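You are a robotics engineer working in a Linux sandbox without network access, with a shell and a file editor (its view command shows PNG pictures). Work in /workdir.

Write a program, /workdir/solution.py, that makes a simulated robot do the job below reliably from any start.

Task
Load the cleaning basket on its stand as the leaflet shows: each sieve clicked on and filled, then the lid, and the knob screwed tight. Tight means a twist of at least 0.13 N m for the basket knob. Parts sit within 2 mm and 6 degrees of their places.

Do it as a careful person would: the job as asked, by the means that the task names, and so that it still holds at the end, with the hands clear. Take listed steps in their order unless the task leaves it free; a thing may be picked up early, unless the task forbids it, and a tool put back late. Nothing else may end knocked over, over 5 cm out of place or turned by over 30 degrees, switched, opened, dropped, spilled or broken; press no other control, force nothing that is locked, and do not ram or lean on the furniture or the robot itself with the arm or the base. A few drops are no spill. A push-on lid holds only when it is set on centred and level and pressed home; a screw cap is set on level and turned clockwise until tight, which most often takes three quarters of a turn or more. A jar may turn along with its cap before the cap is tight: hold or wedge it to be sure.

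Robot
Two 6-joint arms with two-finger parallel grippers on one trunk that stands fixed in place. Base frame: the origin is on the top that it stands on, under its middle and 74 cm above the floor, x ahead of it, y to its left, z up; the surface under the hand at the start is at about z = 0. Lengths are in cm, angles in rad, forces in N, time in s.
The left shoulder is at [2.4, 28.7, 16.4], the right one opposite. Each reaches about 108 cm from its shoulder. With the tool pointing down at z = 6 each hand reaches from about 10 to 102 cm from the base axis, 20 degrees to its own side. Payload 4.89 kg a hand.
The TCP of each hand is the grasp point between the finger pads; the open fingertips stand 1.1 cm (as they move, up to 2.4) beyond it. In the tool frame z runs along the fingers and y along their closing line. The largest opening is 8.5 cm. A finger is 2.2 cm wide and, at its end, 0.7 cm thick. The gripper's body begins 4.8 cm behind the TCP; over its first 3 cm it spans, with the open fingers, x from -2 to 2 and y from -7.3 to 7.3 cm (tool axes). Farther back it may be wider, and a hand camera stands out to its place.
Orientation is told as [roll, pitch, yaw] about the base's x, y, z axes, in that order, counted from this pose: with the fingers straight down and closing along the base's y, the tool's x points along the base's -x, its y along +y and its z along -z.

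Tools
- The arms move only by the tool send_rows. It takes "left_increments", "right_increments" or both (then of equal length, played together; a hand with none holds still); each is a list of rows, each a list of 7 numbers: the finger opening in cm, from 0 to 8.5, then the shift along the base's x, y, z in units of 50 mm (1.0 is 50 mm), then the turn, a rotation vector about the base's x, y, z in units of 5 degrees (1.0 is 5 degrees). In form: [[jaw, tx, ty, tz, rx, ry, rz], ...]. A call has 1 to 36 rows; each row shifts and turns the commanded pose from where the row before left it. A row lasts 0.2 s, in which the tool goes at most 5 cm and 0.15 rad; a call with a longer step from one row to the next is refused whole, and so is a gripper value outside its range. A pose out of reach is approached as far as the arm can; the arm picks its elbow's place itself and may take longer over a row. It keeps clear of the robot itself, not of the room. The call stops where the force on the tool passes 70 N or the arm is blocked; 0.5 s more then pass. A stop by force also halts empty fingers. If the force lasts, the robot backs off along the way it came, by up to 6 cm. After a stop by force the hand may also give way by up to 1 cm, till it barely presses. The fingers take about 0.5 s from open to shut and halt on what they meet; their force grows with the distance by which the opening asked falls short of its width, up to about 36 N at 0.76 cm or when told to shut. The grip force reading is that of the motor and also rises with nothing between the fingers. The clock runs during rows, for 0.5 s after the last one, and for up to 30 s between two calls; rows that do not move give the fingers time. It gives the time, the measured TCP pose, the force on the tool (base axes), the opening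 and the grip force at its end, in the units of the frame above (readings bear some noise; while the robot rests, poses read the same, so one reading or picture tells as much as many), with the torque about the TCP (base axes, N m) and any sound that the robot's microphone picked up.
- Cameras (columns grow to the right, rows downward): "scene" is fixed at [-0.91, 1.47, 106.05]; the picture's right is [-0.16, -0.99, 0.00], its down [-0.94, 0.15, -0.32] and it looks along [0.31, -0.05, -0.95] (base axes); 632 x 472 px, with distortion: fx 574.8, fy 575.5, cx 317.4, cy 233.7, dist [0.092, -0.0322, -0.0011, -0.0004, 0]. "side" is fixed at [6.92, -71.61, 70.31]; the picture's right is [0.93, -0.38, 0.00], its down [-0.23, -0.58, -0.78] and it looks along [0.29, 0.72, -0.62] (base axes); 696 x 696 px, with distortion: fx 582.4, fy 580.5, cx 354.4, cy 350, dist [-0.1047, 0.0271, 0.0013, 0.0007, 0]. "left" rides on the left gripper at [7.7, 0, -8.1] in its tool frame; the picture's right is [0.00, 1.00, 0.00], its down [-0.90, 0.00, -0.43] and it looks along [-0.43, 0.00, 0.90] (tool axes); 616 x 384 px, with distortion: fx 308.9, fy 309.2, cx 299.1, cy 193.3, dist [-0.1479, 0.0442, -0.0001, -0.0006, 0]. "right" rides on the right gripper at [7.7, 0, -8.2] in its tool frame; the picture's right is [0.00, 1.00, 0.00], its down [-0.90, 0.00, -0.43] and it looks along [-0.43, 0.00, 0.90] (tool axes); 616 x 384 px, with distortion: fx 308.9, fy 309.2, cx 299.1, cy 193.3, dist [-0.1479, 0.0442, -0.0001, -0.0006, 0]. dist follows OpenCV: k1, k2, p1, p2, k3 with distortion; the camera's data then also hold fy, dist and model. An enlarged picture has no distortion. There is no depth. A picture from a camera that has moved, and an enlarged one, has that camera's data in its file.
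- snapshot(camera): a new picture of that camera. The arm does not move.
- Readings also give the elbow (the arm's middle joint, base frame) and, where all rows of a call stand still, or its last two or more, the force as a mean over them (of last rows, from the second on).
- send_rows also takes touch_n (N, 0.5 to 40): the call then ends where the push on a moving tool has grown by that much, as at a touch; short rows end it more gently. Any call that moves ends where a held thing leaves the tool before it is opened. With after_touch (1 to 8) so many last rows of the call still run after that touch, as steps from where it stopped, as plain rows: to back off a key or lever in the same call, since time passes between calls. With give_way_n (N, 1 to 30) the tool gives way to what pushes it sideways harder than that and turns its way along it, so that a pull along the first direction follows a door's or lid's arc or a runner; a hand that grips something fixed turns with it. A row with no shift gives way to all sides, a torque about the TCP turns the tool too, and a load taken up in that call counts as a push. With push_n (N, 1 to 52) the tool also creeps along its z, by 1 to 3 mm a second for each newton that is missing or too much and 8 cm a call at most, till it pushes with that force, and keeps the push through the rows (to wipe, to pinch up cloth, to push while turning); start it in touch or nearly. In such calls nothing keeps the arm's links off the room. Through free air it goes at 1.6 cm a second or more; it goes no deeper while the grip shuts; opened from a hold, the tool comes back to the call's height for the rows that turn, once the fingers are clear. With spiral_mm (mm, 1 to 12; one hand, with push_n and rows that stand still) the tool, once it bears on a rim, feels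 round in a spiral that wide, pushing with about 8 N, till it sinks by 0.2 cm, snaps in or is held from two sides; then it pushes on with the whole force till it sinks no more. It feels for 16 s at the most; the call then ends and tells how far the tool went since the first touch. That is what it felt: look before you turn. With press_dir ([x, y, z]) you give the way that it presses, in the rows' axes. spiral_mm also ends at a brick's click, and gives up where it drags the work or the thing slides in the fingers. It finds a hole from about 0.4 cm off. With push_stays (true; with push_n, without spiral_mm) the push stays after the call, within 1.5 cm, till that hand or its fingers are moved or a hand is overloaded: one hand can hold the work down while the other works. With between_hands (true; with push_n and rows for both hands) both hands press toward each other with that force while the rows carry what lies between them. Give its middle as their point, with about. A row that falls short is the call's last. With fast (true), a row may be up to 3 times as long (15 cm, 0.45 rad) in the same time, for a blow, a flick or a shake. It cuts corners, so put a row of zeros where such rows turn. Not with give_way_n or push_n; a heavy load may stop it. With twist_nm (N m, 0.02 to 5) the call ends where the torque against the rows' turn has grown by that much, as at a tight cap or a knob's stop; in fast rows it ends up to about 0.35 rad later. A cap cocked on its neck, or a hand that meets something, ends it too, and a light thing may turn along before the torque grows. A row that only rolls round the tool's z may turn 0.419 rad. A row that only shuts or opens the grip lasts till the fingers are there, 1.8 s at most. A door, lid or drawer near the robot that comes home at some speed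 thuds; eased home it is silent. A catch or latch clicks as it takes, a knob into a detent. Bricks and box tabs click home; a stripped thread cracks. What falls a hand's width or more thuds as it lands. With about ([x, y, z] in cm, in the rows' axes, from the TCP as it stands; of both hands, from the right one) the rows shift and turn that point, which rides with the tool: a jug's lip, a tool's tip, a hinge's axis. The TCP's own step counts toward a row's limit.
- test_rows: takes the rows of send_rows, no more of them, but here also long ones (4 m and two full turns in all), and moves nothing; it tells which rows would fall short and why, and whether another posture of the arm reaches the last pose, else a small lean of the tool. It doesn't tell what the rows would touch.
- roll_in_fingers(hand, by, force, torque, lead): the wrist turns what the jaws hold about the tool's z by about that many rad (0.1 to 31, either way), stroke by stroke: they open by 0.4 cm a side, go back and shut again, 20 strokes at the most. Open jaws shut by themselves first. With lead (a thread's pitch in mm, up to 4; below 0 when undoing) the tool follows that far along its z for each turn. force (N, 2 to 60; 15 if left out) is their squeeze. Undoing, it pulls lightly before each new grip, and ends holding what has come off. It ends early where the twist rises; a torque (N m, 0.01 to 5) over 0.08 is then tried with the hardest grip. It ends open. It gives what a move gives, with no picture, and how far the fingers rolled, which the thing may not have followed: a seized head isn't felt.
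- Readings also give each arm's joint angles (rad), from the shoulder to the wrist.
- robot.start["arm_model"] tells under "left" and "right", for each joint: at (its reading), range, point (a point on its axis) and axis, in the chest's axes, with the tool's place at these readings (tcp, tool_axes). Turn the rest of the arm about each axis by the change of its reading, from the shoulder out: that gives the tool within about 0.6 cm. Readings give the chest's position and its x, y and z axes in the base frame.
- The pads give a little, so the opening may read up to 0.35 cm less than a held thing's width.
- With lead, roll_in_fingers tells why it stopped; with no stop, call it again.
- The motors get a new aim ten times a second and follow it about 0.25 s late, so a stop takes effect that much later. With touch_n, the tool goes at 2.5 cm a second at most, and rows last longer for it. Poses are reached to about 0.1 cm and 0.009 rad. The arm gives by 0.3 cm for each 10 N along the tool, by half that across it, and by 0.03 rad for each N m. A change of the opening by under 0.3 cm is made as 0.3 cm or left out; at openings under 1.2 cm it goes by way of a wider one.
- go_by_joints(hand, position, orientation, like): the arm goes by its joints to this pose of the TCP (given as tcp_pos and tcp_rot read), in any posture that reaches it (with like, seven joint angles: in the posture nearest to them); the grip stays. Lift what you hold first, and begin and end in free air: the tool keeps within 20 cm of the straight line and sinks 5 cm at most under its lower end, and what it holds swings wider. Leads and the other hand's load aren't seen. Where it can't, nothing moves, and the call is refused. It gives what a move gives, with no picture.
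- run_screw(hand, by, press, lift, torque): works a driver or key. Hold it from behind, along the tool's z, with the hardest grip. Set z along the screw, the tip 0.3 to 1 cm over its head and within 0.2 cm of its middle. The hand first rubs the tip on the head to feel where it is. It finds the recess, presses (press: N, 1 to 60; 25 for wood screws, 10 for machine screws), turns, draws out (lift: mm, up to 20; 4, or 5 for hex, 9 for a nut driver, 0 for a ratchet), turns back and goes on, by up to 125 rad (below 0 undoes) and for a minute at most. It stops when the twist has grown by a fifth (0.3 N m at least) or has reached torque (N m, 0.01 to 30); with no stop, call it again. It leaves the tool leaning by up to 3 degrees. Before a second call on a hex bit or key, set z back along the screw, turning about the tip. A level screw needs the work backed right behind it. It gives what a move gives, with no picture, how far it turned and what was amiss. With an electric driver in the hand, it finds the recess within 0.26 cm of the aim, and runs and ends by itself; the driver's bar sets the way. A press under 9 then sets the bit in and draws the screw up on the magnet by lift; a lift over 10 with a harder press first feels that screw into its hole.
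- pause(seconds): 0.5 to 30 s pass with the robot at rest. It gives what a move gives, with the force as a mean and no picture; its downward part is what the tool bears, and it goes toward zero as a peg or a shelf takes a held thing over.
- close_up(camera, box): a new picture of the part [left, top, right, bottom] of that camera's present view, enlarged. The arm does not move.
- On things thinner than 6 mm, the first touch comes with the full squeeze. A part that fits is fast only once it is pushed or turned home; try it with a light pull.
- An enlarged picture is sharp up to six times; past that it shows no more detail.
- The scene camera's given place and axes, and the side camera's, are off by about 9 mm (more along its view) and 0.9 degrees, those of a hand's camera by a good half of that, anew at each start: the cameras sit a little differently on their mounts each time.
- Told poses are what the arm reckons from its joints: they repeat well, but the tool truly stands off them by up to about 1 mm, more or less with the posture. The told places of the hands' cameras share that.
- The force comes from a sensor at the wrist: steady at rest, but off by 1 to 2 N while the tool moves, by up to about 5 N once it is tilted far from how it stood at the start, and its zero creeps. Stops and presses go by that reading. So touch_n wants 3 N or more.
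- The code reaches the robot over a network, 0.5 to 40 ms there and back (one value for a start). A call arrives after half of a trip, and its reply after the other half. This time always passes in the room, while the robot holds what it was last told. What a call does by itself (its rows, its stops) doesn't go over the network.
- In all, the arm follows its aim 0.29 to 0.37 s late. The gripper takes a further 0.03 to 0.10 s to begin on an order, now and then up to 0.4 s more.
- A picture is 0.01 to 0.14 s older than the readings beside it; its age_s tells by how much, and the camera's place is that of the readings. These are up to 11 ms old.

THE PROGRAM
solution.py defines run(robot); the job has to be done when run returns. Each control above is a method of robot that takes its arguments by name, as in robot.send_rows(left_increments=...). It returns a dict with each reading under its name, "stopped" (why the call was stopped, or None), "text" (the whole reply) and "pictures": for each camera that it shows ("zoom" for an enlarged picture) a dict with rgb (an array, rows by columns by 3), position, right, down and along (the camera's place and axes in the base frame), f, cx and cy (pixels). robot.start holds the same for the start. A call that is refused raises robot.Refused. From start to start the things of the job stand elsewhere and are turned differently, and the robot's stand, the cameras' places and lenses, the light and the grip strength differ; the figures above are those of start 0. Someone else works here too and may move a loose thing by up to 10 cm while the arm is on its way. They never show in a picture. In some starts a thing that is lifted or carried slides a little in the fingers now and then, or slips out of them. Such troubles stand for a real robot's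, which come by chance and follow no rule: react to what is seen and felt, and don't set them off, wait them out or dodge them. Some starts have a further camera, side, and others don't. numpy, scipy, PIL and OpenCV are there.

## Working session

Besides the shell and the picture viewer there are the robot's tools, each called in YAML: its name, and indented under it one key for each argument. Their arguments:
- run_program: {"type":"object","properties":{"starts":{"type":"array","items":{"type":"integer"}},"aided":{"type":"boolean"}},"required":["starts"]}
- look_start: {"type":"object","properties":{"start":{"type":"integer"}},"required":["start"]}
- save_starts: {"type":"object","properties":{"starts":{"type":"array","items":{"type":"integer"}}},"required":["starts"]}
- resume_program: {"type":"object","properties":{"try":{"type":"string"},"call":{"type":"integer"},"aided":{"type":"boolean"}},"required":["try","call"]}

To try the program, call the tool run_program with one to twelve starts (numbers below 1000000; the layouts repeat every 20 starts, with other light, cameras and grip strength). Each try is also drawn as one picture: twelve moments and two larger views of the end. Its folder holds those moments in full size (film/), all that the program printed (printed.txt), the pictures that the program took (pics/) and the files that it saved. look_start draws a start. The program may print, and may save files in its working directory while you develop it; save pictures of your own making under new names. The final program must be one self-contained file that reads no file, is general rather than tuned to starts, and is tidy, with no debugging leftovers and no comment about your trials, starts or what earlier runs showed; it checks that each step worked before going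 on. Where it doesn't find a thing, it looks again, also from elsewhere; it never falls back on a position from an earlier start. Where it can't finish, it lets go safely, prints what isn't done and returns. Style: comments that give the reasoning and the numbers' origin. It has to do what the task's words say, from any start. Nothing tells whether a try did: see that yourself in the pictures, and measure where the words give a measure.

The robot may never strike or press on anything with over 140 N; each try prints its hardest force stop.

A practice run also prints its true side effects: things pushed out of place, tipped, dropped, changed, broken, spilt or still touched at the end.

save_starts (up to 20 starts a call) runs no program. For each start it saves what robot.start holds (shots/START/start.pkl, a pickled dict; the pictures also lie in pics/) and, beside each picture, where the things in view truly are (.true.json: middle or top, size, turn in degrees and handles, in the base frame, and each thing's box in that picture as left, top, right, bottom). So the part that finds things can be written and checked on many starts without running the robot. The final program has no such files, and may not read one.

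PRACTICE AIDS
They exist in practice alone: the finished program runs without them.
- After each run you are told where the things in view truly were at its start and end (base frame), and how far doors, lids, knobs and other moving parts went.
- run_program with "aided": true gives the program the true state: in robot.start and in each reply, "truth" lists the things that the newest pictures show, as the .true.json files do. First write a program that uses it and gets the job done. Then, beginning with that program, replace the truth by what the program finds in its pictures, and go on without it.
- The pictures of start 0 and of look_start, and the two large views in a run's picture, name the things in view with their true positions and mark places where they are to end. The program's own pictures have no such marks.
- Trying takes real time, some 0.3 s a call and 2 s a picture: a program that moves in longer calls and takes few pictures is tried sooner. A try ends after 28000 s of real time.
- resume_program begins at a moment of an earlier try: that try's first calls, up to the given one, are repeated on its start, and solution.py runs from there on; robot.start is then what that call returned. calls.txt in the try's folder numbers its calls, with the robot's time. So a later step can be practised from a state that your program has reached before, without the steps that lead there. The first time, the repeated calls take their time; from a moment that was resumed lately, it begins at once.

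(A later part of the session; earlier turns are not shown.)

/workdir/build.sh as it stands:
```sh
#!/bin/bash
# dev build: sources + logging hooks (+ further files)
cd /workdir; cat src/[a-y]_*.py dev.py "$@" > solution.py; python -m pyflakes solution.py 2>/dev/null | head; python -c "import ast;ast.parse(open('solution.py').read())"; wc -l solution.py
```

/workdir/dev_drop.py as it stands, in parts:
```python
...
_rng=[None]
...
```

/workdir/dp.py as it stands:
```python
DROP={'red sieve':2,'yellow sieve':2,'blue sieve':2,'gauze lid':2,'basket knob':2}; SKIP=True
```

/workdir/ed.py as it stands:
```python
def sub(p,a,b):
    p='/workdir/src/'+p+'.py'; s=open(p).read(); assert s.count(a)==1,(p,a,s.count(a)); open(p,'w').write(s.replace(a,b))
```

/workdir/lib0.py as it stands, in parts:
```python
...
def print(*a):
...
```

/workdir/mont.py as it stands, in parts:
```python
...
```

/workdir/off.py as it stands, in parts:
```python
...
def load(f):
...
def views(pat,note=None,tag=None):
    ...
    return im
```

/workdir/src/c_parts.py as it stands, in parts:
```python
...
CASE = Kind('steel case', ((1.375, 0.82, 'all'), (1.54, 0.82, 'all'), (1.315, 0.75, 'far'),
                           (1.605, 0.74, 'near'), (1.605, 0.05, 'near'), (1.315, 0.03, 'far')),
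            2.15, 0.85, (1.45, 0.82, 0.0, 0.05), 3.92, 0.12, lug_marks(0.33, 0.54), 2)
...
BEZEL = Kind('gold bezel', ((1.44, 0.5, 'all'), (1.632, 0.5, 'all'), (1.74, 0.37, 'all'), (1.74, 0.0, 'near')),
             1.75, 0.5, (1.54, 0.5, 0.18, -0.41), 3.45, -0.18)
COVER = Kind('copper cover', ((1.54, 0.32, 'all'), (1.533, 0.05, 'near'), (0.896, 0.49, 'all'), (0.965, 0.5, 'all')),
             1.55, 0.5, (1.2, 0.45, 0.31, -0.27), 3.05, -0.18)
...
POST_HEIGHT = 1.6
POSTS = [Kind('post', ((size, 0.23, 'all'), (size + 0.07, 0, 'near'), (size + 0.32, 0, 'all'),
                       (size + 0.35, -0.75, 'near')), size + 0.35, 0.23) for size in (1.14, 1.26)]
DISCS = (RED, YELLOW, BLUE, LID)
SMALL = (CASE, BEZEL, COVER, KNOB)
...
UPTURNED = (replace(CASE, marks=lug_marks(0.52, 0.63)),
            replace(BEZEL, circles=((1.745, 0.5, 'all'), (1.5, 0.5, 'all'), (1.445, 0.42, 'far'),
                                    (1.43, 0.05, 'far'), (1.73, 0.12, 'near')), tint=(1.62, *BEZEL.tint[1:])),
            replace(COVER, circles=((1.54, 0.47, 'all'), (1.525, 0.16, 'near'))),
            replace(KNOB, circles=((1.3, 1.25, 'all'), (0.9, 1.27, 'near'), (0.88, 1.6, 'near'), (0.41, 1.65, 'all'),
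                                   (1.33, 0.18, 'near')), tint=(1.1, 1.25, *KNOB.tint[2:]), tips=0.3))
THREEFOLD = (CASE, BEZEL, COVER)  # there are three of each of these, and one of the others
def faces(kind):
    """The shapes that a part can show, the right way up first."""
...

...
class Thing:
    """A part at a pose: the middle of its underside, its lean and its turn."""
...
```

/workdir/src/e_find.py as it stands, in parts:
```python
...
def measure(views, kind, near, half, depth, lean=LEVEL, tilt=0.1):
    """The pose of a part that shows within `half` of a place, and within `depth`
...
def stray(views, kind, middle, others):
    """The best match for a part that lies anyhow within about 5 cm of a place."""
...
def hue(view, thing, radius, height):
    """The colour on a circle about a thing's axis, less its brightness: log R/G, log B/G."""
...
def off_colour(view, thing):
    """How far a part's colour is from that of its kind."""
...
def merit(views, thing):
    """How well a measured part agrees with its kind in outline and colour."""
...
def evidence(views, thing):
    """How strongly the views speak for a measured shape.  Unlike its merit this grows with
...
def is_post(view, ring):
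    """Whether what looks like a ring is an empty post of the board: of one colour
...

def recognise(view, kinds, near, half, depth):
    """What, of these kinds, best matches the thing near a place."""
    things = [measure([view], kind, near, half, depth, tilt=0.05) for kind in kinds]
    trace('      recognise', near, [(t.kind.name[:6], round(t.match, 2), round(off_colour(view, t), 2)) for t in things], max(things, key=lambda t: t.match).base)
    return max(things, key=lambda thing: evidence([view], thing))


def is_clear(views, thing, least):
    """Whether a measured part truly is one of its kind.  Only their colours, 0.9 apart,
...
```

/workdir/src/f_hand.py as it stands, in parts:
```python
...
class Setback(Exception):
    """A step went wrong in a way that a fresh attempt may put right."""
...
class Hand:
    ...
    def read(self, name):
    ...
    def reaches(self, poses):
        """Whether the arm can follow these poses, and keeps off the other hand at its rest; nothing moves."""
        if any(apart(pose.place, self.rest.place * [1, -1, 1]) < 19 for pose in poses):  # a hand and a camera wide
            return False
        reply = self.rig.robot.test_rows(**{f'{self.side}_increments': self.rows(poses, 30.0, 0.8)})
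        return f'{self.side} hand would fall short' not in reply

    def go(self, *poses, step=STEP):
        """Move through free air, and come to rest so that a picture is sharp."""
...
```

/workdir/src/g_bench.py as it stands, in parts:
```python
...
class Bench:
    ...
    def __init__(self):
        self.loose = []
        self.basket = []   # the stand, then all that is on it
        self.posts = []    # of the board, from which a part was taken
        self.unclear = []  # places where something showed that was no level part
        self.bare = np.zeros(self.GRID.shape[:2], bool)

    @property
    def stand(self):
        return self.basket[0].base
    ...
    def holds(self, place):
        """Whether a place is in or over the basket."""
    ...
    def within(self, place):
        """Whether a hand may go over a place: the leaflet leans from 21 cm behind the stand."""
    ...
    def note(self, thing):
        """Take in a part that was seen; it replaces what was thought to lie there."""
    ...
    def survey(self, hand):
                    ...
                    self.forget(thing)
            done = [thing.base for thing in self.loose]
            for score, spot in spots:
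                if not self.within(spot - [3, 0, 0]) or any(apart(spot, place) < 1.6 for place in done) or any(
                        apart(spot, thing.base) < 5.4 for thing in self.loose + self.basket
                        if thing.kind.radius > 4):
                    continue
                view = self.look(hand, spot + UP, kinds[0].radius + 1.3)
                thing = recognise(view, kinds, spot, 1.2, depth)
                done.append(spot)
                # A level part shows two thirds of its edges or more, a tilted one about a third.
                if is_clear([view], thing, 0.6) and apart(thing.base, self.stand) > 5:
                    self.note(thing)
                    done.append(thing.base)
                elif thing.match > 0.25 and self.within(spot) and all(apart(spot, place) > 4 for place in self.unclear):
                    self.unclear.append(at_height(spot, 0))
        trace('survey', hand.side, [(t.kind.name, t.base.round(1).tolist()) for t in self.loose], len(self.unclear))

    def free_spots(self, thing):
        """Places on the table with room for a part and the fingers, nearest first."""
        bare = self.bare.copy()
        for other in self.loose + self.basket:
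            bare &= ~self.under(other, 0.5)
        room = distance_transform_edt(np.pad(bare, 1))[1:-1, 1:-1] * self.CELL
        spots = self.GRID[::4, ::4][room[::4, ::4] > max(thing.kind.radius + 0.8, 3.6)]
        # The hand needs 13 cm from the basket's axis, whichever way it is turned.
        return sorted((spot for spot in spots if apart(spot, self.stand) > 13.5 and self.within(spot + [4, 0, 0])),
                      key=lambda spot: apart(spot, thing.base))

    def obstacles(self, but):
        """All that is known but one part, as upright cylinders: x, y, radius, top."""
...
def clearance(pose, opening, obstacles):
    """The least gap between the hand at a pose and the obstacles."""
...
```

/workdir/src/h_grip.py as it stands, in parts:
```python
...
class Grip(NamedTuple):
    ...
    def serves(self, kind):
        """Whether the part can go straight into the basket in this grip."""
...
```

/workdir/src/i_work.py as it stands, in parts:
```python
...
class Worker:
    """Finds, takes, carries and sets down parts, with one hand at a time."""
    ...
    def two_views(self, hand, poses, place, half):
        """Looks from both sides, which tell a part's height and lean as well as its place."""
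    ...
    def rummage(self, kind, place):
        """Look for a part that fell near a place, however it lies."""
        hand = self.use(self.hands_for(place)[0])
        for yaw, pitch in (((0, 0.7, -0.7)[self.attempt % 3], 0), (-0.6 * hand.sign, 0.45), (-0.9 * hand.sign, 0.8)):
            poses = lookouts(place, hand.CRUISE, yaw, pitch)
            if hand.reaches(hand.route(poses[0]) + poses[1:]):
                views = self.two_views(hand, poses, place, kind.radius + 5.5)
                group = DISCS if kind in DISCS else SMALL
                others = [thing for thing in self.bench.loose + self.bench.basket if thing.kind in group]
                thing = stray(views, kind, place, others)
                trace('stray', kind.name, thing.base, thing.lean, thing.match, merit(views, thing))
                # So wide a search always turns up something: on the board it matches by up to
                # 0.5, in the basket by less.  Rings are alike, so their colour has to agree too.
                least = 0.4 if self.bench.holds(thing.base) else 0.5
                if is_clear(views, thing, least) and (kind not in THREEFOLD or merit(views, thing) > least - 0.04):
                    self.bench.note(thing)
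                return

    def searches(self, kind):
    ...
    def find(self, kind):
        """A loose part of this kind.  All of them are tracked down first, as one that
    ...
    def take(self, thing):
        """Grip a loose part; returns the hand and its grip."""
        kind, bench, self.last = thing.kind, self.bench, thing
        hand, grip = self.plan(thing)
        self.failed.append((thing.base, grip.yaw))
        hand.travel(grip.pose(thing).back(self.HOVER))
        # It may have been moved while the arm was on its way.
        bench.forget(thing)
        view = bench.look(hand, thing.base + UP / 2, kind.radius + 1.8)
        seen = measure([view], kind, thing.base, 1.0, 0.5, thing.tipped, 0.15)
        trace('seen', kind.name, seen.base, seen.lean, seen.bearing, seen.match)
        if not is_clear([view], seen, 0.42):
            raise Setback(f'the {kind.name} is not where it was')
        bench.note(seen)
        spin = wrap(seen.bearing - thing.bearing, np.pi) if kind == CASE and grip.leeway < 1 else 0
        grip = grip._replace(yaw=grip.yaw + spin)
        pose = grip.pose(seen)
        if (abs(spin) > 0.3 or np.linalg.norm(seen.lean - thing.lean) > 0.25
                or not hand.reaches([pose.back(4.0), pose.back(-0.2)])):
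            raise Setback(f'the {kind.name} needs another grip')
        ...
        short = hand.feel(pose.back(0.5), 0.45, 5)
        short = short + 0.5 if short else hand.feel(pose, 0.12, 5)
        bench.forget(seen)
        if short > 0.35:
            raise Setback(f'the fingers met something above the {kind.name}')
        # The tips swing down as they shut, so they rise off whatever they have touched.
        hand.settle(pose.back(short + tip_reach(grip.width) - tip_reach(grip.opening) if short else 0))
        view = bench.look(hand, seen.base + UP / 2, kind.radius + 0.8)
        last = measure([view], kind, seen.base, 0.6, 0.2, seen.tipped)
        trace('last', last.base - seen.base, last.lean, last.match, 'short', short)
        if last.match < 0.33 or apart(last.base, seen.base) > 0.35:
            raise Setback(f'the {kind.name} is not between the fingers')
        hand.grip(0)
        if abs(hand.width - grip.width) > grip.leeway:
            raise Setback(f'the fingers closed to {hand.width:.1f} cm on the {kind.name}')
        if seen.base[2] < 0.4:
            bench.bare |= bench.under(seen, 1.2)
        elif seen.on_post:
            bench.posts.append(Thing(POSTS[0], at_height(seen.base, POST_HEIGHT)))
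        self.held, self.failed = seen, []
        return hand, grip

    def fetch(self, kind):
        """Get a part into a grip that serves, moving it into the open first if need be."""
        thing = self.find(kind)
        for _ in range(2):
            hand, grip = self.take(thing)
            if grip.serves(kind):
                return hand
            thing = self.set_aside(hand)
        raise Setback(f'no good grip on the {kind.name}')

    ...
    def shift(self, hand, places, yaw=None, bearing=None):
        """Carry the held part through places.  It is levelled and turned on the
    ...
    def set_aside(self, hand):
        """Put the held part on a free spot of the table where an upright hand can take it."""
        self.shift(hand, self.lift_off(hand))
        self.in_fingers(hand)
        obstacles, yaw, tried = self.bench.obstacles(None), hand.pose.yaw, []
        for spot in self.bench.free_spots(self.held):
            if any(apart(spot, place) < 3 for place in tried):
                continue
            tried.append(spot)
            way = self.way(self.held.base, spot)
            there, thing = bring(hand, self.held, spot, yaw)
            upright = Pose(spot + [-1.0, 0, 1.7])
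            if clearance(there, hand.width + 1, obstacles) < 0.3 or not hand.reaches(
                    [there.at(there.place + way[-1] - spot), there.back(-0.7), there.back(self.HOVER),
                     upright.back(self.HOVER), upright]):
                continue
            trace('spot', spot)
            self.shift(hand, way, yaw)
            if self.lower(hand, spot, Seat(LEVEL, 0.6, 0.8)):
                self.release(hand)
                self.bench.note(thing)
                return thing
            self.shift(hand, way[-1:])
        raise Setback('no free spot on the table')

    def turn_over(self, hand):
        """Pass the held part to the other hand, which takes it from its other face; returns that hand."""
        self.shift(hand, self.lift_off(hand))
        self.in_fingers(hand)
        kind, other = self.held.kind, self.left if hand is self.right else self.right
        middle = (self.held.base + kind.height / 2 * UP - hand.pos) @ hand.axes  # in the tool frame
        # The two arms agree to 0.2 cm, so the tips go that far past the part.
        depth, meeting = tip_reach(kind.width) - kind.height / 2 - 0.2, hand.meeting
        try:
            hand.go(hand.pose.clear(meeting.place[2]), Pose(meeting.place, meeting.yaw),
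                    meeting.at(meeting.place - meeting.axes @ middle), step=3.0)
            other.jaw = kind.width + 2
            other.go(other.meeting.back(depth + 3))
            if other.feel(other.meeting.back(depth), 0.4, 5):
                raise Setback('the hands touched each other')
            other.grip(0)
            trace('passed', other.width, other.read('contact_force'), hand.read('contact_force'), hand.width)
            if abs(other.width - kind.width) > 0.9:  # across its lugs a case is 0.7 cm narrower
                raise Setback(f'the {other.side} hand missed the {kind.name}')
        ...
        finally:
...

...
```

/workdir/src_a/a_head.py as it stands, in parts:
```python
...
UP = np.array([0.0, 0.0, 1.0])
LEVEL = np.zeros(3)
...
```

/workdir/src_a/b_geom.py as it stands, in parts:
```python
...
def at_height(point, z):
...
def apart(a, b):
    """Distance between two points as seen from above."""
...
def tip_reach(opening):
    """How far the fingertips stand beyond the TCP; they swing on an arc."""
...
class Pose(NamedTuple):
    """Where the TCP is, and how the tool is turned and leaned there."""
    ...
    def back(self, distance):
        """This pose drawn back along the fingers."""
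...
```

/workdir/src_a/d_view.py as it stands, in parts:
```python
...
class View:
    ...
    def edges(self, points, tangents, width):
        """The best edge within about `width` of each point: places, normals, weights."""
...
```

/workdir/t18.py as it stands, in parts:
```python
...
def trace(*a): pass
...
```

```bash
cd /workdir && cat > h5.py <<'E'
from off import *
from multiprocessing import Pool
K={k.name:k for k in UPTURNED}
def one(f):
    v=load(f); n=v.note; u=measure([v],K[n[1]],np.array(n[2]),1.0,0.5)
    sight=u.base-v.origin; sh=u.base+sight*(POST_HEIGHT-u.base[2])/sight[2]
    pm=max(measure([v], post, sh, 1.1, 0.3).match for post in POSTS)
    return n[1][:8],f.split('031_start')[1][:-4],round(v.origin[2]),round(u.match,2),round(pm,2),round(float(np.linalg.norm(hue(v,u,*u.kind.tint[:2])-hue(v,u,0.6,0.2))),2)
if __name__=='__main__':
    jobs=[]
    for f in sorted(glob.glob('/workdir/runs/031_*/v*.pkl')):
        d=pickle.load(open(f,'rb')); n=d['note']
        if n and n[0]=='down' and (n[1]=='copper cover' or d['origin'][2]>40): jobs.append(f)
    for r in sorted(Pool(2).map(one,jobs),key=lambda r:(r[0],r[2])): print(*r,end=' | ')
E
time python h5.py
```

```text
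basket k 1/v139 44 0.91 0.44 0.02 | basket k 1/v161 44 0.91 0.44 0.04 | basket k 5/v118 44 0.91 0.45 0.05 | basket k 8/v126 44 0.91 0.49 0.01 | basket k 9/v125 44 0.91 0.42 0.01 | basket k 2/v112 45 0.9 0.49 0.01 | copper c 1/v056 16 0.9 0.39 0.02 | copper c 1/v057 16 0.86 0.31 0.02 | copper c 1/v071 16 0.91 0.48 0.04 | copper c 1/v072 16 0.86 0.5 0.01 | copper c 2/v052 16 0.87 0.41 0.01 | copper c 2/v053 16 0.88 0.41 0.02 | copper c 5/v054 16 0.87 0.42 0.02 | copper c 5/v055 16 0.88 0.37 0.02 | copper c 8/v056 16 0.77 0.43 0.05 | copper c 8/v058 16 0.81 0.44 0.01 | copper c 8/v059 16 0.84 0.38 0.01 | copper c 1/v054 17 0.81 0.39 0.03 | copper c 1/v055 17 0.74 0.47 0.06 | copper c 1/v069 17 0.87 0.46 0.04 | copper c 1/v070 17 0.84 0.56 0.09 | copper c 2/v050 17 0.82 0.44 0.05 | copper c 2/v051 17 0.84 0.46 0.06 | copper c 3/v057 17 0.83 0.44 0.01 | copper c 3/v058 17 0.84 0.47 0.06 | copper c 3/v059 17 0.91 0.44 0.02 | copper c 3/v060 17 0.92 0.34 0.02 | copper c 3/v092 17 0.85 0.44 0.01 | copper c 3/v093 17 0.84 0.45 0.06 | copper c 3/v094 17 0.91 0.44 0.02 | copper c 3/v095 17 0.92 0.35 0.03 | copper c 5/v052 17 0.79 0.46 0.07 | copper c 5/v053 17 0.86 0.42 0.05 | copper c 8/v057 17 0.82 0.39 0.03 | copper c 9/v052 17 0.78 0.44 0.05 | copper c 9/v054 17 0.81 0.33 0.01 | copper c 9/v055 17 0.89 0.34 0.03 | copper c 9/v053 18 0.89 0.35 0.02 | copper c 1/v052 25 0.8 0.44 0.03 | copper c 1/v053 25 0.86 0.51 0.1 | copper c 1/v067 25 0.82 0.55 0.02 | copper c 1/v068 25 0.85 0.65 0.27 | copper c 2/v048 25 0.89 0.46 0.06 | copper c 2/v049 25 0.85 0.42 0.11 | copper c 3/v056 25 0.83 0.49 0.07 | copper c 3/v090 25 0.87 0.5 0.02 | copper c 3/v091 25 0.84 0.48 0.08 | copper c 5/v050 25 0.87 0.44 0.06 | copper c 5/v051 25 0.84 0.46 0.23 | copper c 8/v054 25 0.89 0.39 0.04 | copper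 c 8/v055 25 0.82 0.45 0.09 | copper c 9/v051 25 0.86 0.42 0.0 | copper c 3/v055 26 0.86 0.5 0.01 | copper c 9/v050 26 0.83 0.54 0.23 | copper c 1/v058 44 0.78 0.35 0.03 | copper c 1/v073 44 0.8 0.42 0.03 | copper c 2/v054 44 0.79 0.4 0.11 | copper c 3/v061 44 0.8 0.41 0.03 | copper c 5/v056 44 0.85 0.42 0.33 | copper c 8/v060 44 0.87 0.45 0.19 | copper c 9/v056 44 0.85 0.33 0.03 | copper c 3/v096 45 0.74 0.38 0.02 | gold bez 1/v095 44 0.73 0.47 0.12 | gold bez 2/v074 44 0.79 0.45 0.15 | gold bez 3/v118 44 0.73 0.39 0.11 | gold bez 5/v078 44 0.9 0.44 0.45 | gold bez 8/v082 44 0.86 0.46 0.4 | gold bez 9/v078 44 0.89 0.44 0.44 | steel ca 1/v117 44 0.72 0.56 0.25 | steel ca 2/v092 44 0.79 0.54 0.11 | steel ca 3/v140 44 0.74 0.47 0.21 | steel ca 5/v098 44 0.84 0.68 0.13 | steel ca 8/v104 44 0.78 0.55 0.15 | steel ca 9/v103 44 0.85 0.56 0.19 | 
real	0m35.173s
user	1m4.953s
sys	0m3.017s
```

```bash
cd /workdir && python - <<'E'
from ed import sub
sub('e_find','''    """Whether what looks like a ring is an empty post of the board: of one colour
    throughout, and better matched by a post's edges."""''','''    """Whether what looks like a ring is an empty post of the board: of one colour
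    throughout, and better matched by a post's edges.  Two of those are all that the
    plain underside of a cover needs, so its match counts for less."""''')
sub('e_find','''    return max(measure([view], post, shoulder, 1.1, 0.3).match for post in POSTS) > ring.match
''','''    best = max(measure([view], post, shoulder, 1.1, 0.3).match for post in POSTS)
    return best > ring.match - 0.15 * (ring.kind == COVER)
''')
sub('e_find','''    on_board = (thing.kind in (CASE, BEZEL) or thing.upturned) and thing.base[2] < POST_HEIGHT + 0.5
    return (thing.match > least and off < (0.5 if thing.kind in DISCS else 0.85)
            and not (on_board and is_post(views[0], thing)))''','''    postlike = thing.kind in THREEFOLD and thing.kind is not COVER and thing.base[2] < POST_HEIGHT + 0.5
    return (thing.match > least and off < (0.5 if thing.kind in DISCS else 0.85)
            and not (postlike and is_post(views[0], thing)))''')
E
cat > h6.py <<'E'
from off import *
from multiprocessing import Pool
import re
K={k.name:k for k in SMALL}
def arr(s): return np.array(s.split(),float)
def one(a):
    tag,fs,name,base,lean=a; vs=[load(f) for f in fs]; kind=K[name]
    if tag=='inspect':
        A=np.zeros((3,3)); b=np.zeros(3)
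        for v in vs:
            d=np.r_[(v.size/2-v.centre)/v.focal,1]@v.axes; d/=np.linalg.norm(d); M=np.eye(3)-np.outer(d,d); A+=M; b+=M@v.origin
        place=np.linalg.solve(A,b)-UP/2
        res=[measure(vs,f,place+0.2*UP,0.6,0.4,tilt=0.2) for f in faces(kind)]
    else:
        res=[measure(vs,f,base,1.0,0.5,lean if np.linalg.norm(lean)>0.06 else LEVEL,0.15) for f in faces(kind)]
    return tag,name,fs[0].split('runs/')[1][:-4],res[0].base[2],res[0].tilt,[t.match for t in res],[evidence(vs,t) for t in res],[t.bearing for t in res],vs[0].truth and min([(apart(t['centre'],res[0].base),t.get('tilt',0),t.get('yaw',0)) for t in vs[0].truth if 'centre' in t and name.split()[-1] in t['name']],default=None)
if __name__=='__main__':
    jobs=[]
    for lf in sorted(glob.glob('/workdir/runs/02[3-6]*/log.txt')):
        L=[l for l in open(lf).read().split('\n') if '    . ' not in l]
        for i,l in enumerate(L):
            m=re.match(r'\s*[\d.]+ seen (\w+ \w+) \[(.*?)\] \[(.*?)\] \S+ (\S+)',l)
            F=lambda l:lf[:-7]+f'v{int(l.split()[2]):03d}.pkl'
            if m and m[1] in K and float(m[4])>0.42 and (abs(arr(m[2])[2]-1.6)>0.3 or (m[1]=='steel case' and '023' in lf)): jobs.append(('take',[F(L[i-1])],m[1],arr(m[2]),arr(m[3])))
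            m=re.match(r'\s*[\d.]+ inspect (\w+ \w+) \[(.*?)\] \[(.*?)\] (\S+)',l)
            if m and m[1] in K and float(m[4])>0.35 and ('023' in lf or '025' in lf): jobs.append(('inspect',[F(L[i-2]),F(L[i-1])],m[1],None,None))
    jobs=[j for j in jobs if os.path.exists(j[1][0])]; print(len(jobs))
    R=Pool(2).map(one,jobs); pickle.dump(R,open('h6.pkl','wb'))
E
time python h6.py; python - <<'E'
import pickle,numpy as np,collections
R=pickle.load(open('/workdir/h6.pkl','rb'))
G=collections.defaultdict(list)
for r in R: G[r[0],r[1]].append(r)
for k,g in sorted(G.items()):
    d=np.array([r[6][0]-r[6][1] for r in g]); print(k,len(g),np.percentile(d,[0,5,25,50,100]).round(0))
    for r in g:
        if r[6][0]-r[6][1]<8: print('    ',r[2],f'z{r[3]:.1f} tilt{r[4]:.2f}',np.round(r[5],2),np.round(r[6]),r[8] and np.round(r[8],1))
e=[((np.degrees(r[7][0])-r[8][2]+90)%180-90) for r in R if r[1]=='steel case' and r[8] and r[8][0]<0.5]
print(len(e),np.percentile(e,[0,5,50,95,100]))
E
```

```text
305
('inspect', 'basket knob') 16 [-26. -20.  -7.  10.  38.]
     023_start3/v213 z10.2 tilt0.01 [0.54 0.56] [41. 47.] [1.00e-01 0.00e+00 1.45e+02]
     025_start25/v215 z10.3 tilt0.01 [0.45 0.52] [21. 39.] None
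     025_start28/v162 z10.2 tilt0.02 [0.57 0.56] [42. 42.] None
     025_start32/v264 z10.3 tilt0.01 [0.55 0.53] [38. 35.] None
     025_start36/v133 z10.2 tilt0.01 [0.56 0.57] [35. 43.] None
     025_start38/v162 z10.3 tilt0.01 [0.47 0.57] [23. 49.] None
     025_start39/v186 z10.3 tilt0.01 [0.52 0.55] [29. 42.] None
('inspect', 'copper cover') 48 [ 16.  19.  29.  41. 107.]
('inspect', 'gold bezel') 53 [ 18.  27.  38.  62. 141.]
('inspect', 'steel case') 59 [ -3.   4.  18.  28. 108.]
     025_start30/v093 z3.2 tilt0.01 [0.43 0.43] [-67. -68.] None
     025_start30/v105 z2.8 tilt0.03 [0.44 0.44] [ 3. -2.] None
     025_start32/v142 z2.8 tilt0.03 [0.41 0.41] [-27. -34.] None
     025_start33/v066 z2.8 tilt0.02 [0.41 0.41] [-12.  -9.] None
     025_start33/v079 z2.7 tilt0.02 [0.44 0.44] [21. 14.] None
     025_start36/v076 z2.9 tilt0.02 [0.44 0.44] [-10.  -9.] None
     025_start39/v126 z2.7 tilt0.02 [0.48 0.48] [8. 4.] None
('take', 'basket knob') 41 [ 9. 11. 13. 16. 25.]
('take', 'copper cover') 7 [22. 25. 34. 38. 43.]
('take', 'gold bezel') 17 [35. 36. 40. 49. 59.]
('take', 'steel case') 64 [ 5. 13. 41. 47. 69.]
     024_start1/v131 z2.4 tilt0.01 [0.8 0.8] [98. 93.] [ 1.00e-01  0.00e+00 -1.49e+02]
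68 [-2.  -0.5  0.   0.5  2. ]
real	6m9.692s
user	11m53.252s
sys	0m13.415s
```

```bash
cd /workdir && cat se.py; ls runs | tr '\n' ' '; ls runs/027_start66 runs/027_start66/pics | head -20; ls runs/027_start66/pics | wc -l
```

```text
import os; os.environ['OMP_NUM_THREADS']='1'; os.environ['OPENBLAS_NUM_THREADS']='1'
from sd import *
from multiprocessing import Pool
cv2.setNumThreads(1)
P=pairs()
def one(i):
    p=P[i]; k=p['kind']; t=p['true']; V=p['views']; c=np.array(t['centre'],float); t0=time.time()
    place=p['place'] if p['where']!='board' else at_height(p['goal'],0)
    if k is KNOB: place=at_height(p['goal'],0)
    r=stray(V,k,place,p['others']); dt=time.time()-t0
    e=r.base+turn(r.lean)@UP*HALF[k]-c
    f=stray(V,k,place,p['others']+[Thing(k,c-HALF[k]*UP+[0,0,.5])]) if FALSE else r
    col=lambda x:min(off_colour(v,x) for v in V)
    return i,r,f"{i:2} {k.name[:6]} {p['where'][:5]} t{t.get('tilt',0):3} -> {np.degrees(r.tilt):3.0f} xy {np.hypot(*e[:2]):.2f} z {e[2]:+.2f} m {r.match:.2f} c {col(r):.2f}"+(f" | false m {f.match:.2f} c {col(f):.2f} t {f.tilt:.1f} d {apart(f.base,c):.1f}" if FALSE else '')+f" {dt:.0f}s"
FALSE='f' in sys.argv
if __name__=='__main__':
    ids=[int(a) for a in sys.argv[1:] if a.isdigit()] or range(len(P))
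    with Pool(2) as pool: R=pool.map(one,ids,1)
    for r in R: print(r[2])
    pickle.dump({r[0]:(r[1].base,r[1].lean) for r in R},open('se.pkl','wb'))
002_start4 003_start4 004_start4 005_start4 006_start4 007_start4 008_start4 009_start4 010_start4 011_start4 012_start4 013_start4 014_start0 014_start1 014_start15 014_start16 014_start2 014_start3 014_start8 014_start9 015_start0 015_start3 015_start9 016_start3 017_start3 018_start0 018_start2 018_start3 018_start4 019_start1 019_start10 019_start11 019_start13 019_start14 019_start16 019_start17 019_start5 019_start6 019_start9 020_start6 021_start0 021_start11 021_start14 021_start17 021_start6 021_start9 022_start1 022_start18 022_start2 022_start5 022_start7 022_start8 023_start11 023_start2 023_start3 023_start4 023_start7 023_start8 024_start1 024_start13 024_start15 025_start21 025_start25 025_start28 025_start30 025_start32 025_start33 025_start35 025_start36 025_start38 025_start39 026_start40 026_start42 026_start46 026_start50 027_start60 027_start61 027_start62 027_start63 027_start64 027_start65 027_start66 027_start67 027_start68 027_start69 028_start0 029_start0 030_start0 030_start64 031_start1 031_start2 031_start3 031_start5 031_start8 031_start9 runs/027_start66:
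calls.txt
film
film.png
pics
printed.txt
solution.py

runs/027_start66/pics:
000_left.json
000_left.png
000_right.json
000_right.png
000_scene.json
000_scene.png
000_side.json
000_side.png
004_left.json
004_left.png
007_zoom.json
1820
```

```bash
cd /workdir && python - <<'E'
from ed import sub
sub('e_find','''def recognise(view, kinds, near, half, depth):
    """What, of these kinds, best matches the thing near a place."""
    things = [measure([view], kind, near, half, depth, tilt=0.05) for kind in kinds]
''','''def recognise(view, kinds, near, half, depth, lean=LEVEL, tilt=0.05):
    """What, of these kinds, best matches the thing near a place."""
    things = [measure([view], kind, near, half, depth, lean, tilt) for kind in kinds]
''')
sub('e_find','''[(t.kind.name[:6], round(t.match, 2), round(off_colour(view, t), 2)) for t in things]''','''[(t.kind.name[:6], round(t.match, 2), round(evidence([view], t))) for t in things]''')
sub('g_bench','''        self.bare = np.zeros(self.GRID.shape[:2], bool)

''','''        self.bare = np.zeros(self.GRID.shape[:2], bool)
        self.touched = False  # whether anything was handled yet, and so may lie upside down

''')
sub('g_bench','''                thing = recognise(view, kinds, spot, 1.2, depth)
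''','''                shapes = [face for kind in kinds for face in faces(kind)] if self.touched else kinds
                thing = recognise(view, shapes, spot, 1.2, depth)
''')
sub('i_work','''        seen = measure([view], kind, thing.base, 1.0, 0.5, thing.tipped, 0.15)
        trace('seen', kind.name, seen.base, seen.lean, seen.bearing, seen.match)
''','''        shapes = faces(kind)[:1] if thing.on_post else faces(kind)
        seen = recognise(view, shapes, thing.base, 1.0, 0.5, thing.tipped, 0.15)
        trace('seen', kind.name, seen.base, seen.lean, seen.bearing, seen.match, 'UPTURNED' * seen.upturned)
''')
sub('i_work','''        last = measure([view], kind, seen.base, 0.6, 0.2, seen.tipped)
''','''        last = measure([view], seen.kind, seen.base, 0.6, 0.2, seen.tipped)
''')
sub('i_work','''        hand.grip(0)
        if abs(hand.width - grip.width) > grip.leeway:
''','''        hand.grip(0)
        bench.touched = True
        if abs(hand.width - grip.width) > grip.leeway:
''')
sub('i_work','''        """Get a part into a grip that serves, moving it into the open first if need be."""
        thing = self.find(kind)
        for _ in range(2):
            hand, grip = self.take(thing)
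            if grip.serves(kind):
                return hand
            thing = self.set_aside(hand)
''','''        """Get a part the right way up into a grip that serves, by way of the open table if need be."""
        thing = self.find(kind)
        for _ in range(4):
            hand, grip = self.take(thing)
            # Which face of a small part is up shows for certain only where it lies level in the open.
            if grip.serves(kind) and (kind in DISCS or self.held.base[2] < 2 and self.held.tilt < 0.1):
                if not self.held.upturned:
                    return hand
                hand = self.turn_over(hand)
            thing = self.set_aside(hand)
''')
sub('i_work','''        # The two arms agree to 0.2 cm, so the tips go that far past the part.
        depth, meeting = tip_reach(kind.width) - kind.height / 2 - 0.2, hand.meeting
''','''        # Its depth in the fingers is known to 0.2 cm and the two arms agree about as well,
        # so the other hand's tips go past it by both.
        depth, meeting = tip_reach(kind.width) - kind.height / 2 - 0.4, hand.meeting
''')
sub('i_work','''            if clearance(there, hand.width + 1, obstacles) < 0.3 or not hand.reaches(
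''','''            room = min(clearance(pose, hand.width + 1, obstacles) for pose in (there, upright))
            if room < 0.3 or not hand.reaches(
''')
sub('f_hand','''        """Whether the arm can follow these poses, and keeps off the other hand at its rest; nothing moves."""
        if any(apart(pose.place, self.rest.place * [1, -1, 1]) < 19 for pose in poses):  # a hand and a camera wide
            return False
''','''        """Whether the arm can follow these poses; nothing moves.  It has to stay a hand's and a
        camera's width from where the other hand rests, and keep its wrist, 22 cm behind the
        fingers, from leaning over the leaflet."""
        if any(apart(pose.place, self.rest.place * [1, -1, 1]) < 19 or pose.back(22).place[0] > self.stand[0] + 30
               for pose in poses):
            return False
''')
E
```

```text
(no output)
```

```bash
cd /workdir && python - <<'E'
import pickle,glob
for r in ('024_start1','026_start40'):
  for f in sorted(glob.glob(f'runs/{r}/v*.pkl')):
    d=pickle.load(open(f,'rb'))
    if d['note']: print(str(d['note'])[:300]); break
E
sed -i "s/for k,b in n\[2\]/for k,b,*_ in n[2]/g; s/for k,b in n\[3\]/for k,b,*_ in n[3]/" h7.py
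```

```text
('steel case', [30.461109662079316, -0.006911598536581816, 2.181304932421418], [[36.887284740017385, -19.229647398476303, 1.2917989023793464], [45.38157184500282, -30.537012230340096, -0.12592059725535384], [33.00084997497351, -31.110318013399592, 1.3660046032963498], [34.943661395805435, -25.176800
('red sieve', [29.264950154467503, 4.3622888236572805, 0.0], [('yellow sieve', [32.96320499828504, 33.16191042891397, 0.10608553773667355]), ('blue sieve', [41.651989407546964, 15.302069680488918, 0.10569317189213587]), ('gauze lid', [42.979137297623, -1.5559693582831517, 0.08518318939976471]), ('ba
```

```bash
cd /workdir && python - <<'E'
s=open('h7.py').read()
s=s.replace("""    others=[Thing(K[k],np.array(b)) for k,b,*_ in n[2] if K[k] in SMALL]
    discs=[Thing(K[k],np.array(b)) for k,b,*_ in n[3]]
    if not(apart(place,[b for k,b,*_ in n[2] if k=='stand'][0])<5.65 and place[2]>2):
""","""    if isinstance(n[2][0][0],str): others=[Thing(K[k],np.array(b)) for k,b in n[2] if K[k] in SMALL]
    else: others=[Thing(COVER,np.array(b)) for b in n[2]]
    discs=[Thing(K[k],np.array(b)) for k,b in n[3]] if n[3] and isinstance(n[3][0][0],str) else []
    if place[2]<2:
""")
s=s.replace("jobs=[(fs,'copper cover') for fs,k in jobs][::2]+[j for j in jobs if j[1] in('gold bezel','basket knob')][::2]","jobs=[(fs,'copper cover') for fs,k in jobs][::2]")
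open('h7.py','w').write(s)
E
timeout 575 python h7.py 2>&1 | tail -50
```

```text
71
024_start1/v095 seek copper lost steel  z2 | [28.9  2.4  4.1] t0.33 m0.39 me0.27 e4  | [28.8  2.7  2.9] t0.01 m0.00 me-0.10 e54  19s
024_start1/v070 seek copper lost steel  z2 | [33.2 -0.1  4.1] t0.33 m0.40 me0.28 e9  | [33.  -0.5  4. ] t0.44 m0.44 me0.31 e2 * 20s
024_start1/v119 seek copper lost steel  z2 | [33.5 -0.   3. ] t0.01 m0.00 me-0.11 e36  | [33.  -0.4  4.2] t0.46 m0.39 me0.29 e-6  14s
024_start1/v129 seek copper lost steel  z2 | [33.5 -0.   3. ] t0.01 m0.00 me-0.10 e54  | [33.3  0.6  4.1] t0.46 m0.46 me0.36 e6 * 17s
024_start1/v205 seek copper lost gold b z5 | [28.6  2.4  6.3] t0.43 m0.00 me-0.08 e-27  | [28.4  3.   6.5] t0.13 m0.44 me0.31 e-1 * 14s
024_start1/v215 seek copper lost gold b z5 | [29.  -2.2  6.4] t0.44 m0.32 me0.21 e-9  | [28.9  3.   6.3] t0.12 m0.00 me-0.11 e8  15s
024_start1/v277 seek copper lost copper z0 | [ 32.9 -29.8   1.4] t0.46 m0.65 me0.60 e86 * | [ 32.9 -29.9   1.3] t0.47 m0.70 me0.65 e46 * 21s
024_start1/v330 seek copper lost basket z0 | [27.4 -4.2  3.1] t0.00 m0.10 me-0.06 e-41  | [26.3 -3.4  0. ] t0.60 m0.15 me-0.01 e-35  20s
024_start1/v430 seek copper lost basket z0 | [29.  -7.7  0.6] t0.00 m0.40 me0.28 e-2  | [29.  -7.7  0.4] t0.00 m0.64 me0.52 e24  23s
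024_start1/v434 seek copper lost basket z0 | [ 26.1 -15.8   1.1] t0.24 m0.38 me0.34 e13  | [ 26.  -15.7   0.8] t0.29 m0.63 me0.59 e37  20s
024_start1/v442 seek copper lost basket z0 | [ 29.5 -23.3   0.4] t0.24 m0.34 me0.30 e2  | [ 29.5 -23.3   1. ] t0.14 m0.67 me0.63 e42  20s
024_start1/v438 seek copper lost basket z0 | [ 37.1 -19.2   0.1] t0.00 m0.28 me0.24 e-25  | [ 36.4 -18.4   1.2] t0.78 m0.27 me0.23 e-11  23s
024_start1/v450 seek copper lost basket z0 | [ 32.9 -30.6  -0.1] t0.00 m0.26 me0.23 e-29  | [ 32.3 -30.6   0.7] t0.77 m0.27 me0.23 e-11  26s
024_start1/v446 seek copper lost basket z0 | [ 22.3 -27.6   1. ] t0.22 m0.41 me0.37 e22 * | [ 22.3 -27.6   0.9] t0.20 m0.69 me0.65 e44  31s
024_start13/v060 seek copper lost steel  z2 | [27.6 -8.3  3.3] t0.45 m0.36 me0.20 e-10  | [27.3 -8.3  3.8] t0.63 m0.61 me0.43 e17 * 16s
024_start13/v153 seek copper lost steel  z2 | [27.3 -8.4  3.6] t0.00 m0.33 me0.18 e-27  | [27.3 -8.3  3.9] t0.63 m0.62 me0.45 e17 * 21s
024_start13/v179 seek copper lost steel  z0 | [23.4 -9.6  2.5] t0.00 m0.13 me-0.04 e-24  | [25.4 -9.9  2.5] t0.45 m0.19 me0.05 e-18  22s
024_start13/v261 seek copper lost steel  z0 | [ 25.8 -19.9   1. ] t0.35 m0.38 me0.32 e12  | [ 25.7 -20.    0.7] t0.32 m0.67 me0.61 e40  16s
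024_start13/v265 seek copper lost steel  z0 | [12.1 25.8  1.2] t0.76 m0.24 me0.16 e-30  | [13.8 25.   2.1] t0.43 m0.33 me0.19 e-15  17s
024_start13/v284 seek copper lost steel  z0 | [37.9 -0.2  1.5] t0.42 m0.00 me-0.18 e-23  | [38.2 -0.5  1.4] t0.74 m0.00 me-0.18 e-6  24s
024_start15/v192 seek copper lost copper z7 | [ 27.9 -10.    7.5] t0.00 m0.52 me0.50 e42 * | [ 27.8 -10.    7.4] t0.00 m0.49 me0.47 e14 * 15s
024_start15/v270 seek copper lost copper z7 | [ 27.9 -10.    7.6] t0.00 m0.59 me0.57 e60 * | [ 27.9 -10.    7.4] t0.01 m0.56 me0.55 e24 * 14s
024_start15/v274 seek copper lost copper z0 | [ 28.3 -26.5   0.8] t0.00 m0.29 me0.25 e-20  | [ 27.7 -26.6   0.7] t0.00 m0.35 me0.31 e-5  17s
024_start15/v278 seek copper lost copper z0 | [ 28.2 -26.5   1.2] t0.23 m0.27 me0.23 e-16  | [ 23.  -28.2   1.2] t0.00 m0.72 me0.68 e43  16s
024_start15/v282 seek copper lost copper z0 | [ 23.  -28.2   0.7] t0.45 m0.32 me0.27 e-5  | [ 23.  -28.2   1.2] t0.14 m0.63 me0.58 e36  16s
024_start15/v286 seek copper lost copper z0 | [ 25.  -34.1   0.5] t0.35 m0.35 me0.30 e4  | [ 25.  -34.1   1.2] t0.00 m0.68 me0.63 e37  16s
024_start15/v290 seek copper lost copper z0 | [ 26.9 -51.6   1.2] t0.00 m0.16 me0.12 e-56  | [ 25.5 -51.5   1.4] t0.39 m0.34 me0.30 e-1  17s
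024_start15/v377 seek copper lost copper z7 | [ 27.8 -10.    7.6] t0.01 m0.48 me0.47 e35 * | [ 27.8 -10.    7.4] t0.00 m0.62 me0.61 e33 * 14s
024_start15/v381 seek copper lost copper z0 | [25.5  3.   1.8] t0.48 m0.33 me0.25 e-11  | [20.6 -0.3  0.3] t0.00 m0.00 me-0.01 e31  17s
024_start15/v385 seek copper lost copper z0 | [ 26.3 -20.9  -0. ] t0.00 m0.25 me0.21 e-32  | [ 21.  -22.3   1.3] t0.00 m0.73 me0.70 e46  16s
024_start15/v389 seek copper lost copper z0 | [ 15.7 -24.1   1. ] t0.41 m0.41 me0.36 e21 * | [ 15.6 -24.2   0.8] t0.38 m0.69 me0.65 e45  16s
024_start15/v393 seek copper lost copper z0 | [ 28.2 -26.4   1. ] t0.27 m0.28 me0.24 e-12  | [ 22.9 -28.3   0.3] t0.00 m0.54 me0.51 e21  16s
024_start15/v397 seek copper lost copper z0 | [ 17.6 -29.9   0.8] t0.36 m0.40 me0.36 e20 * | [ 17.6 -29.9   0.7] t0.36 m0.68 me0.64 e44  15s
024_start15/v401 seek copper lost copper z0 | [ 30.2 -32.6  -0. ] t0.00 m0.25 me0.23 e-29  | [ 29.9 -32.6   0.5] t0.67 m0.26 me0.22 e-12  15s
024_start15/v488 seek copper lost copper z7 | [ 27.8 -10.    7.5] t0.00 m0.59 me0.57 e61 * | [ 27.8 -10.    7.4] t0.00 m0.59 me0.58 e28 * 13s
026_start50/v170 seek copper lost basket z9 | [23.3 -1.7 10.5] t0.00 m0.36 me0.23 e-14  | [22.9 -1.9 11.3] t0.41 m0.33 me0.26 e-12  14s
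```

```bash
cd /workdir && python - <<'E'
from ed import sub
sub('i_work','''                views = self.two_views(hand, poses, place, kind.radius + 5.5)
                group = DISCS if kind in DISCS else SMALL
                others = [thing for thing in self.bench.loose + self.bench.basket if thing.kind in group]
                thing = stray(views, kind, place, others)
                trace('stray', kind.name, thing.base, thing.lean, thing.match, merit(views, thing))
                # So wide a search always turns up something: on the board it matches by up to
                # 0.5, in the basket by less.  Rings are alike, so their colour has to agree too.
                least = 0.4 if self.bench.holds(thing.base) else 0.5
                if is_clear(views, thing, least) and (kind not in THREEFOLD or merit(views, thing) > least - 0.04):
                    self.bench.note(thing)
                return
''','''                self.bench.pick_out(self.two_views(hand, poses, place, kind.radius + 5.5), kind, place)
                return
''')
sub('g_bench','''    def free_spots(self, thing):''','''    def pick_out(self, views, kind, place):
        """Note a part of this kind if it shows in two views of a place, however it lies."""
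        others = [thing for thing in self.loose + self.basket if thing.kind in (DISCS if kind in DISCS else SMALL)]
        found = []
        for face in faces(kind):
            thing = stray(views, face, place, others if face is kind else others + self.posts)
            trace('stray', kind.name, thing.base, thing.lean, thing.match, merit(views, thing), evidence(views, thing), 'UPTURNED' * thing.upturned)
            # So wide a search always turns up something: on the board it matches by up to 0.5,
            # in the basket by less, as a plain underside by more.  Rings are alike, so their
            # colour has to agree too.
            least = 0.55 if thing.upturned else 0.4 if self.holds(thing.base) else 0.5
            if is_clear(views, thing, least) and (kind not in THREEFOLD or merit(views, thing) > least - 0.04):
                found.append(thing)
        if found:
            self.note(max(found, key=lambda thing: evidence(views, thing)))

    def free_spots(self, thing):''')
s=open('dev_drop.py').read()
s+='''
_put=Worker.put
def _p(self,hand,seat):
    name=self.held.kind.name
    if FLIP and DROP.get(name,0)>0 and self.held.kind in SMALL:
        start=self.held.base; hand=self.turn_over(hand)
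        self.shift(hand,[at_height(self.held.base,14)],0.0)
        self.shift(hand,[at_height(start,14),at_height(start,5)])
    return _put(self,hand,seat)
Worker.put=_p
'''
open('dev_drop.py','w').write(s)
open('dp.py','w').write("DROP={'steel case':2,'gold bezel':2,'copper cover':3,'basket knob':1}; SKIP=False; FLIP=True\n")
E
sed -n 1,20p dev_drop.py
```

```text
# ---- development only: drop parts on purpose
_rng=[None]
_shift=Worker.shift
def _s(self,hand,places,yaw=None,bearing=None):
    if _rng[0] is None: _rng[0]=np.random.default_rng(int(self.rig.robot.start['pictures']['scene']['rgb'].sum())%100000)
    name=self.held.kind.name
    if yaw is None or apart(places[-1],self.bench.stand)>5 or DROP.get(name,0)<=0 or apart(self.held.base,self.bench.stand)<3: return _shift(self,hand,places,yaw,bearing)
    DROP[name]-=1
    poses=[hand.pose.at(hand.pos+place-self.held.base) for place in places]
    poses[-1],moved=bring(hand,self.held,places[-1],yaw,bearing)
    rows=hand.rows(poses,3.0)+[hand.row()]*2; i=int(_rng[0].integers(2,len(rows)-2))
    for r in rows[i:]: r[0]=min(hand.width+2.0,8.5)
    before=hand.pos; hand.send(rows[:i+2]); hand.grip(0)
    self.held=replace(self.held,base=self.held.base+hand.pos-before)
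    trace('DROPPED',name,i,len(rows),self.held.base)
    raise Setback('dropped on purpose')
Worker.shift=_s
def _truth(self,kind):
    trace('   truth',[(t['centre'],t.get('tilt',0)) for t in self.rig.readings.get('truth') or [] if 'centre' in t and (kind.name.split()[0] if 'sieve' in kind.name else kind.name.split()[-1]) in t['name']])
```

```bash
cd /workdir && python - <<'E'
s=open('dev_drop.py').read(); s=s[:s.index('\n_put=Worker.put')]; open('dev_drop.py','w').write(s)
open('dp.py','w').write("DROP={}; SKIP=False; FLIP={'steel case':2,'gold bezel':2,'copper cover':3,'basket knob':1}\n")
open('dev_up.py','w').write('''
# ---- development only: drop parts upside down
_put=Worker.put
def _p(self,hand,seat):
    name=self.held.kind.name
    if FLIP.get(name,0)<=0 or self.attempt>2*sum(1 for _ in range(3)) or getattr(self,'_just',False):
        self._just=False; return _put(self,hand,seat)
    FLIP[name]-=1; self._just=True; rng=_rng[0]; bench=self.bench
    hand=self.turn_over(hand); self.shift(hand,[at_height(self.held.base,15)],0.0)
    posts=[t.base[:2] for t in bench.loose if t.on_post]+[p.base[:2] for p in bench.posts]
    m,size,a=cv2.minAreaRect(np.float32(posts)); C=cv2.boxPoints((m,np.add(size,6.0),a))
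    for _ in range(60):
        where=rng.choice(['edge','edge','board','basket']); i=rng.integers(4); u=rng.random()
        if where=='edge': p=at_height(C[i]*u+C[i-1]*(1-u)+rng.normal(0,.6,2),3.5)
        elif where=='board': p=at_height(np.array(m)+rng.uniform(-7,7,2),3.5)
        else: p=at_height(bench.stand[:2]+rng.uniform(-2.8,2.8,2),bench.top+0.8)
        if (where=='basket' or apart(p,bench.stand)>11) and bench.within(p+[3,0,0]) and hand.reaches([Pose(at_height(p,17)),Pose(p+1.5*UP)]) and clearance(Pose(p+2*UP),5.5,bench.obstacles(None))>0.2: break
    self.shift(hand,[at_height(p,15),p]); hand.grip(hand.width+1.5); hand.go(hand.pose.back(3)); hand.grip(0)
    trace('DROPPED upside down',name,where,p)
    raise Setback('dropped on purpose')
Worker.put=_p
Worker.ATTEMPTS=12
''')
E
./build.sh dp.py dev_drop.py dev_up.py
```

```text
1679 solution.py
```

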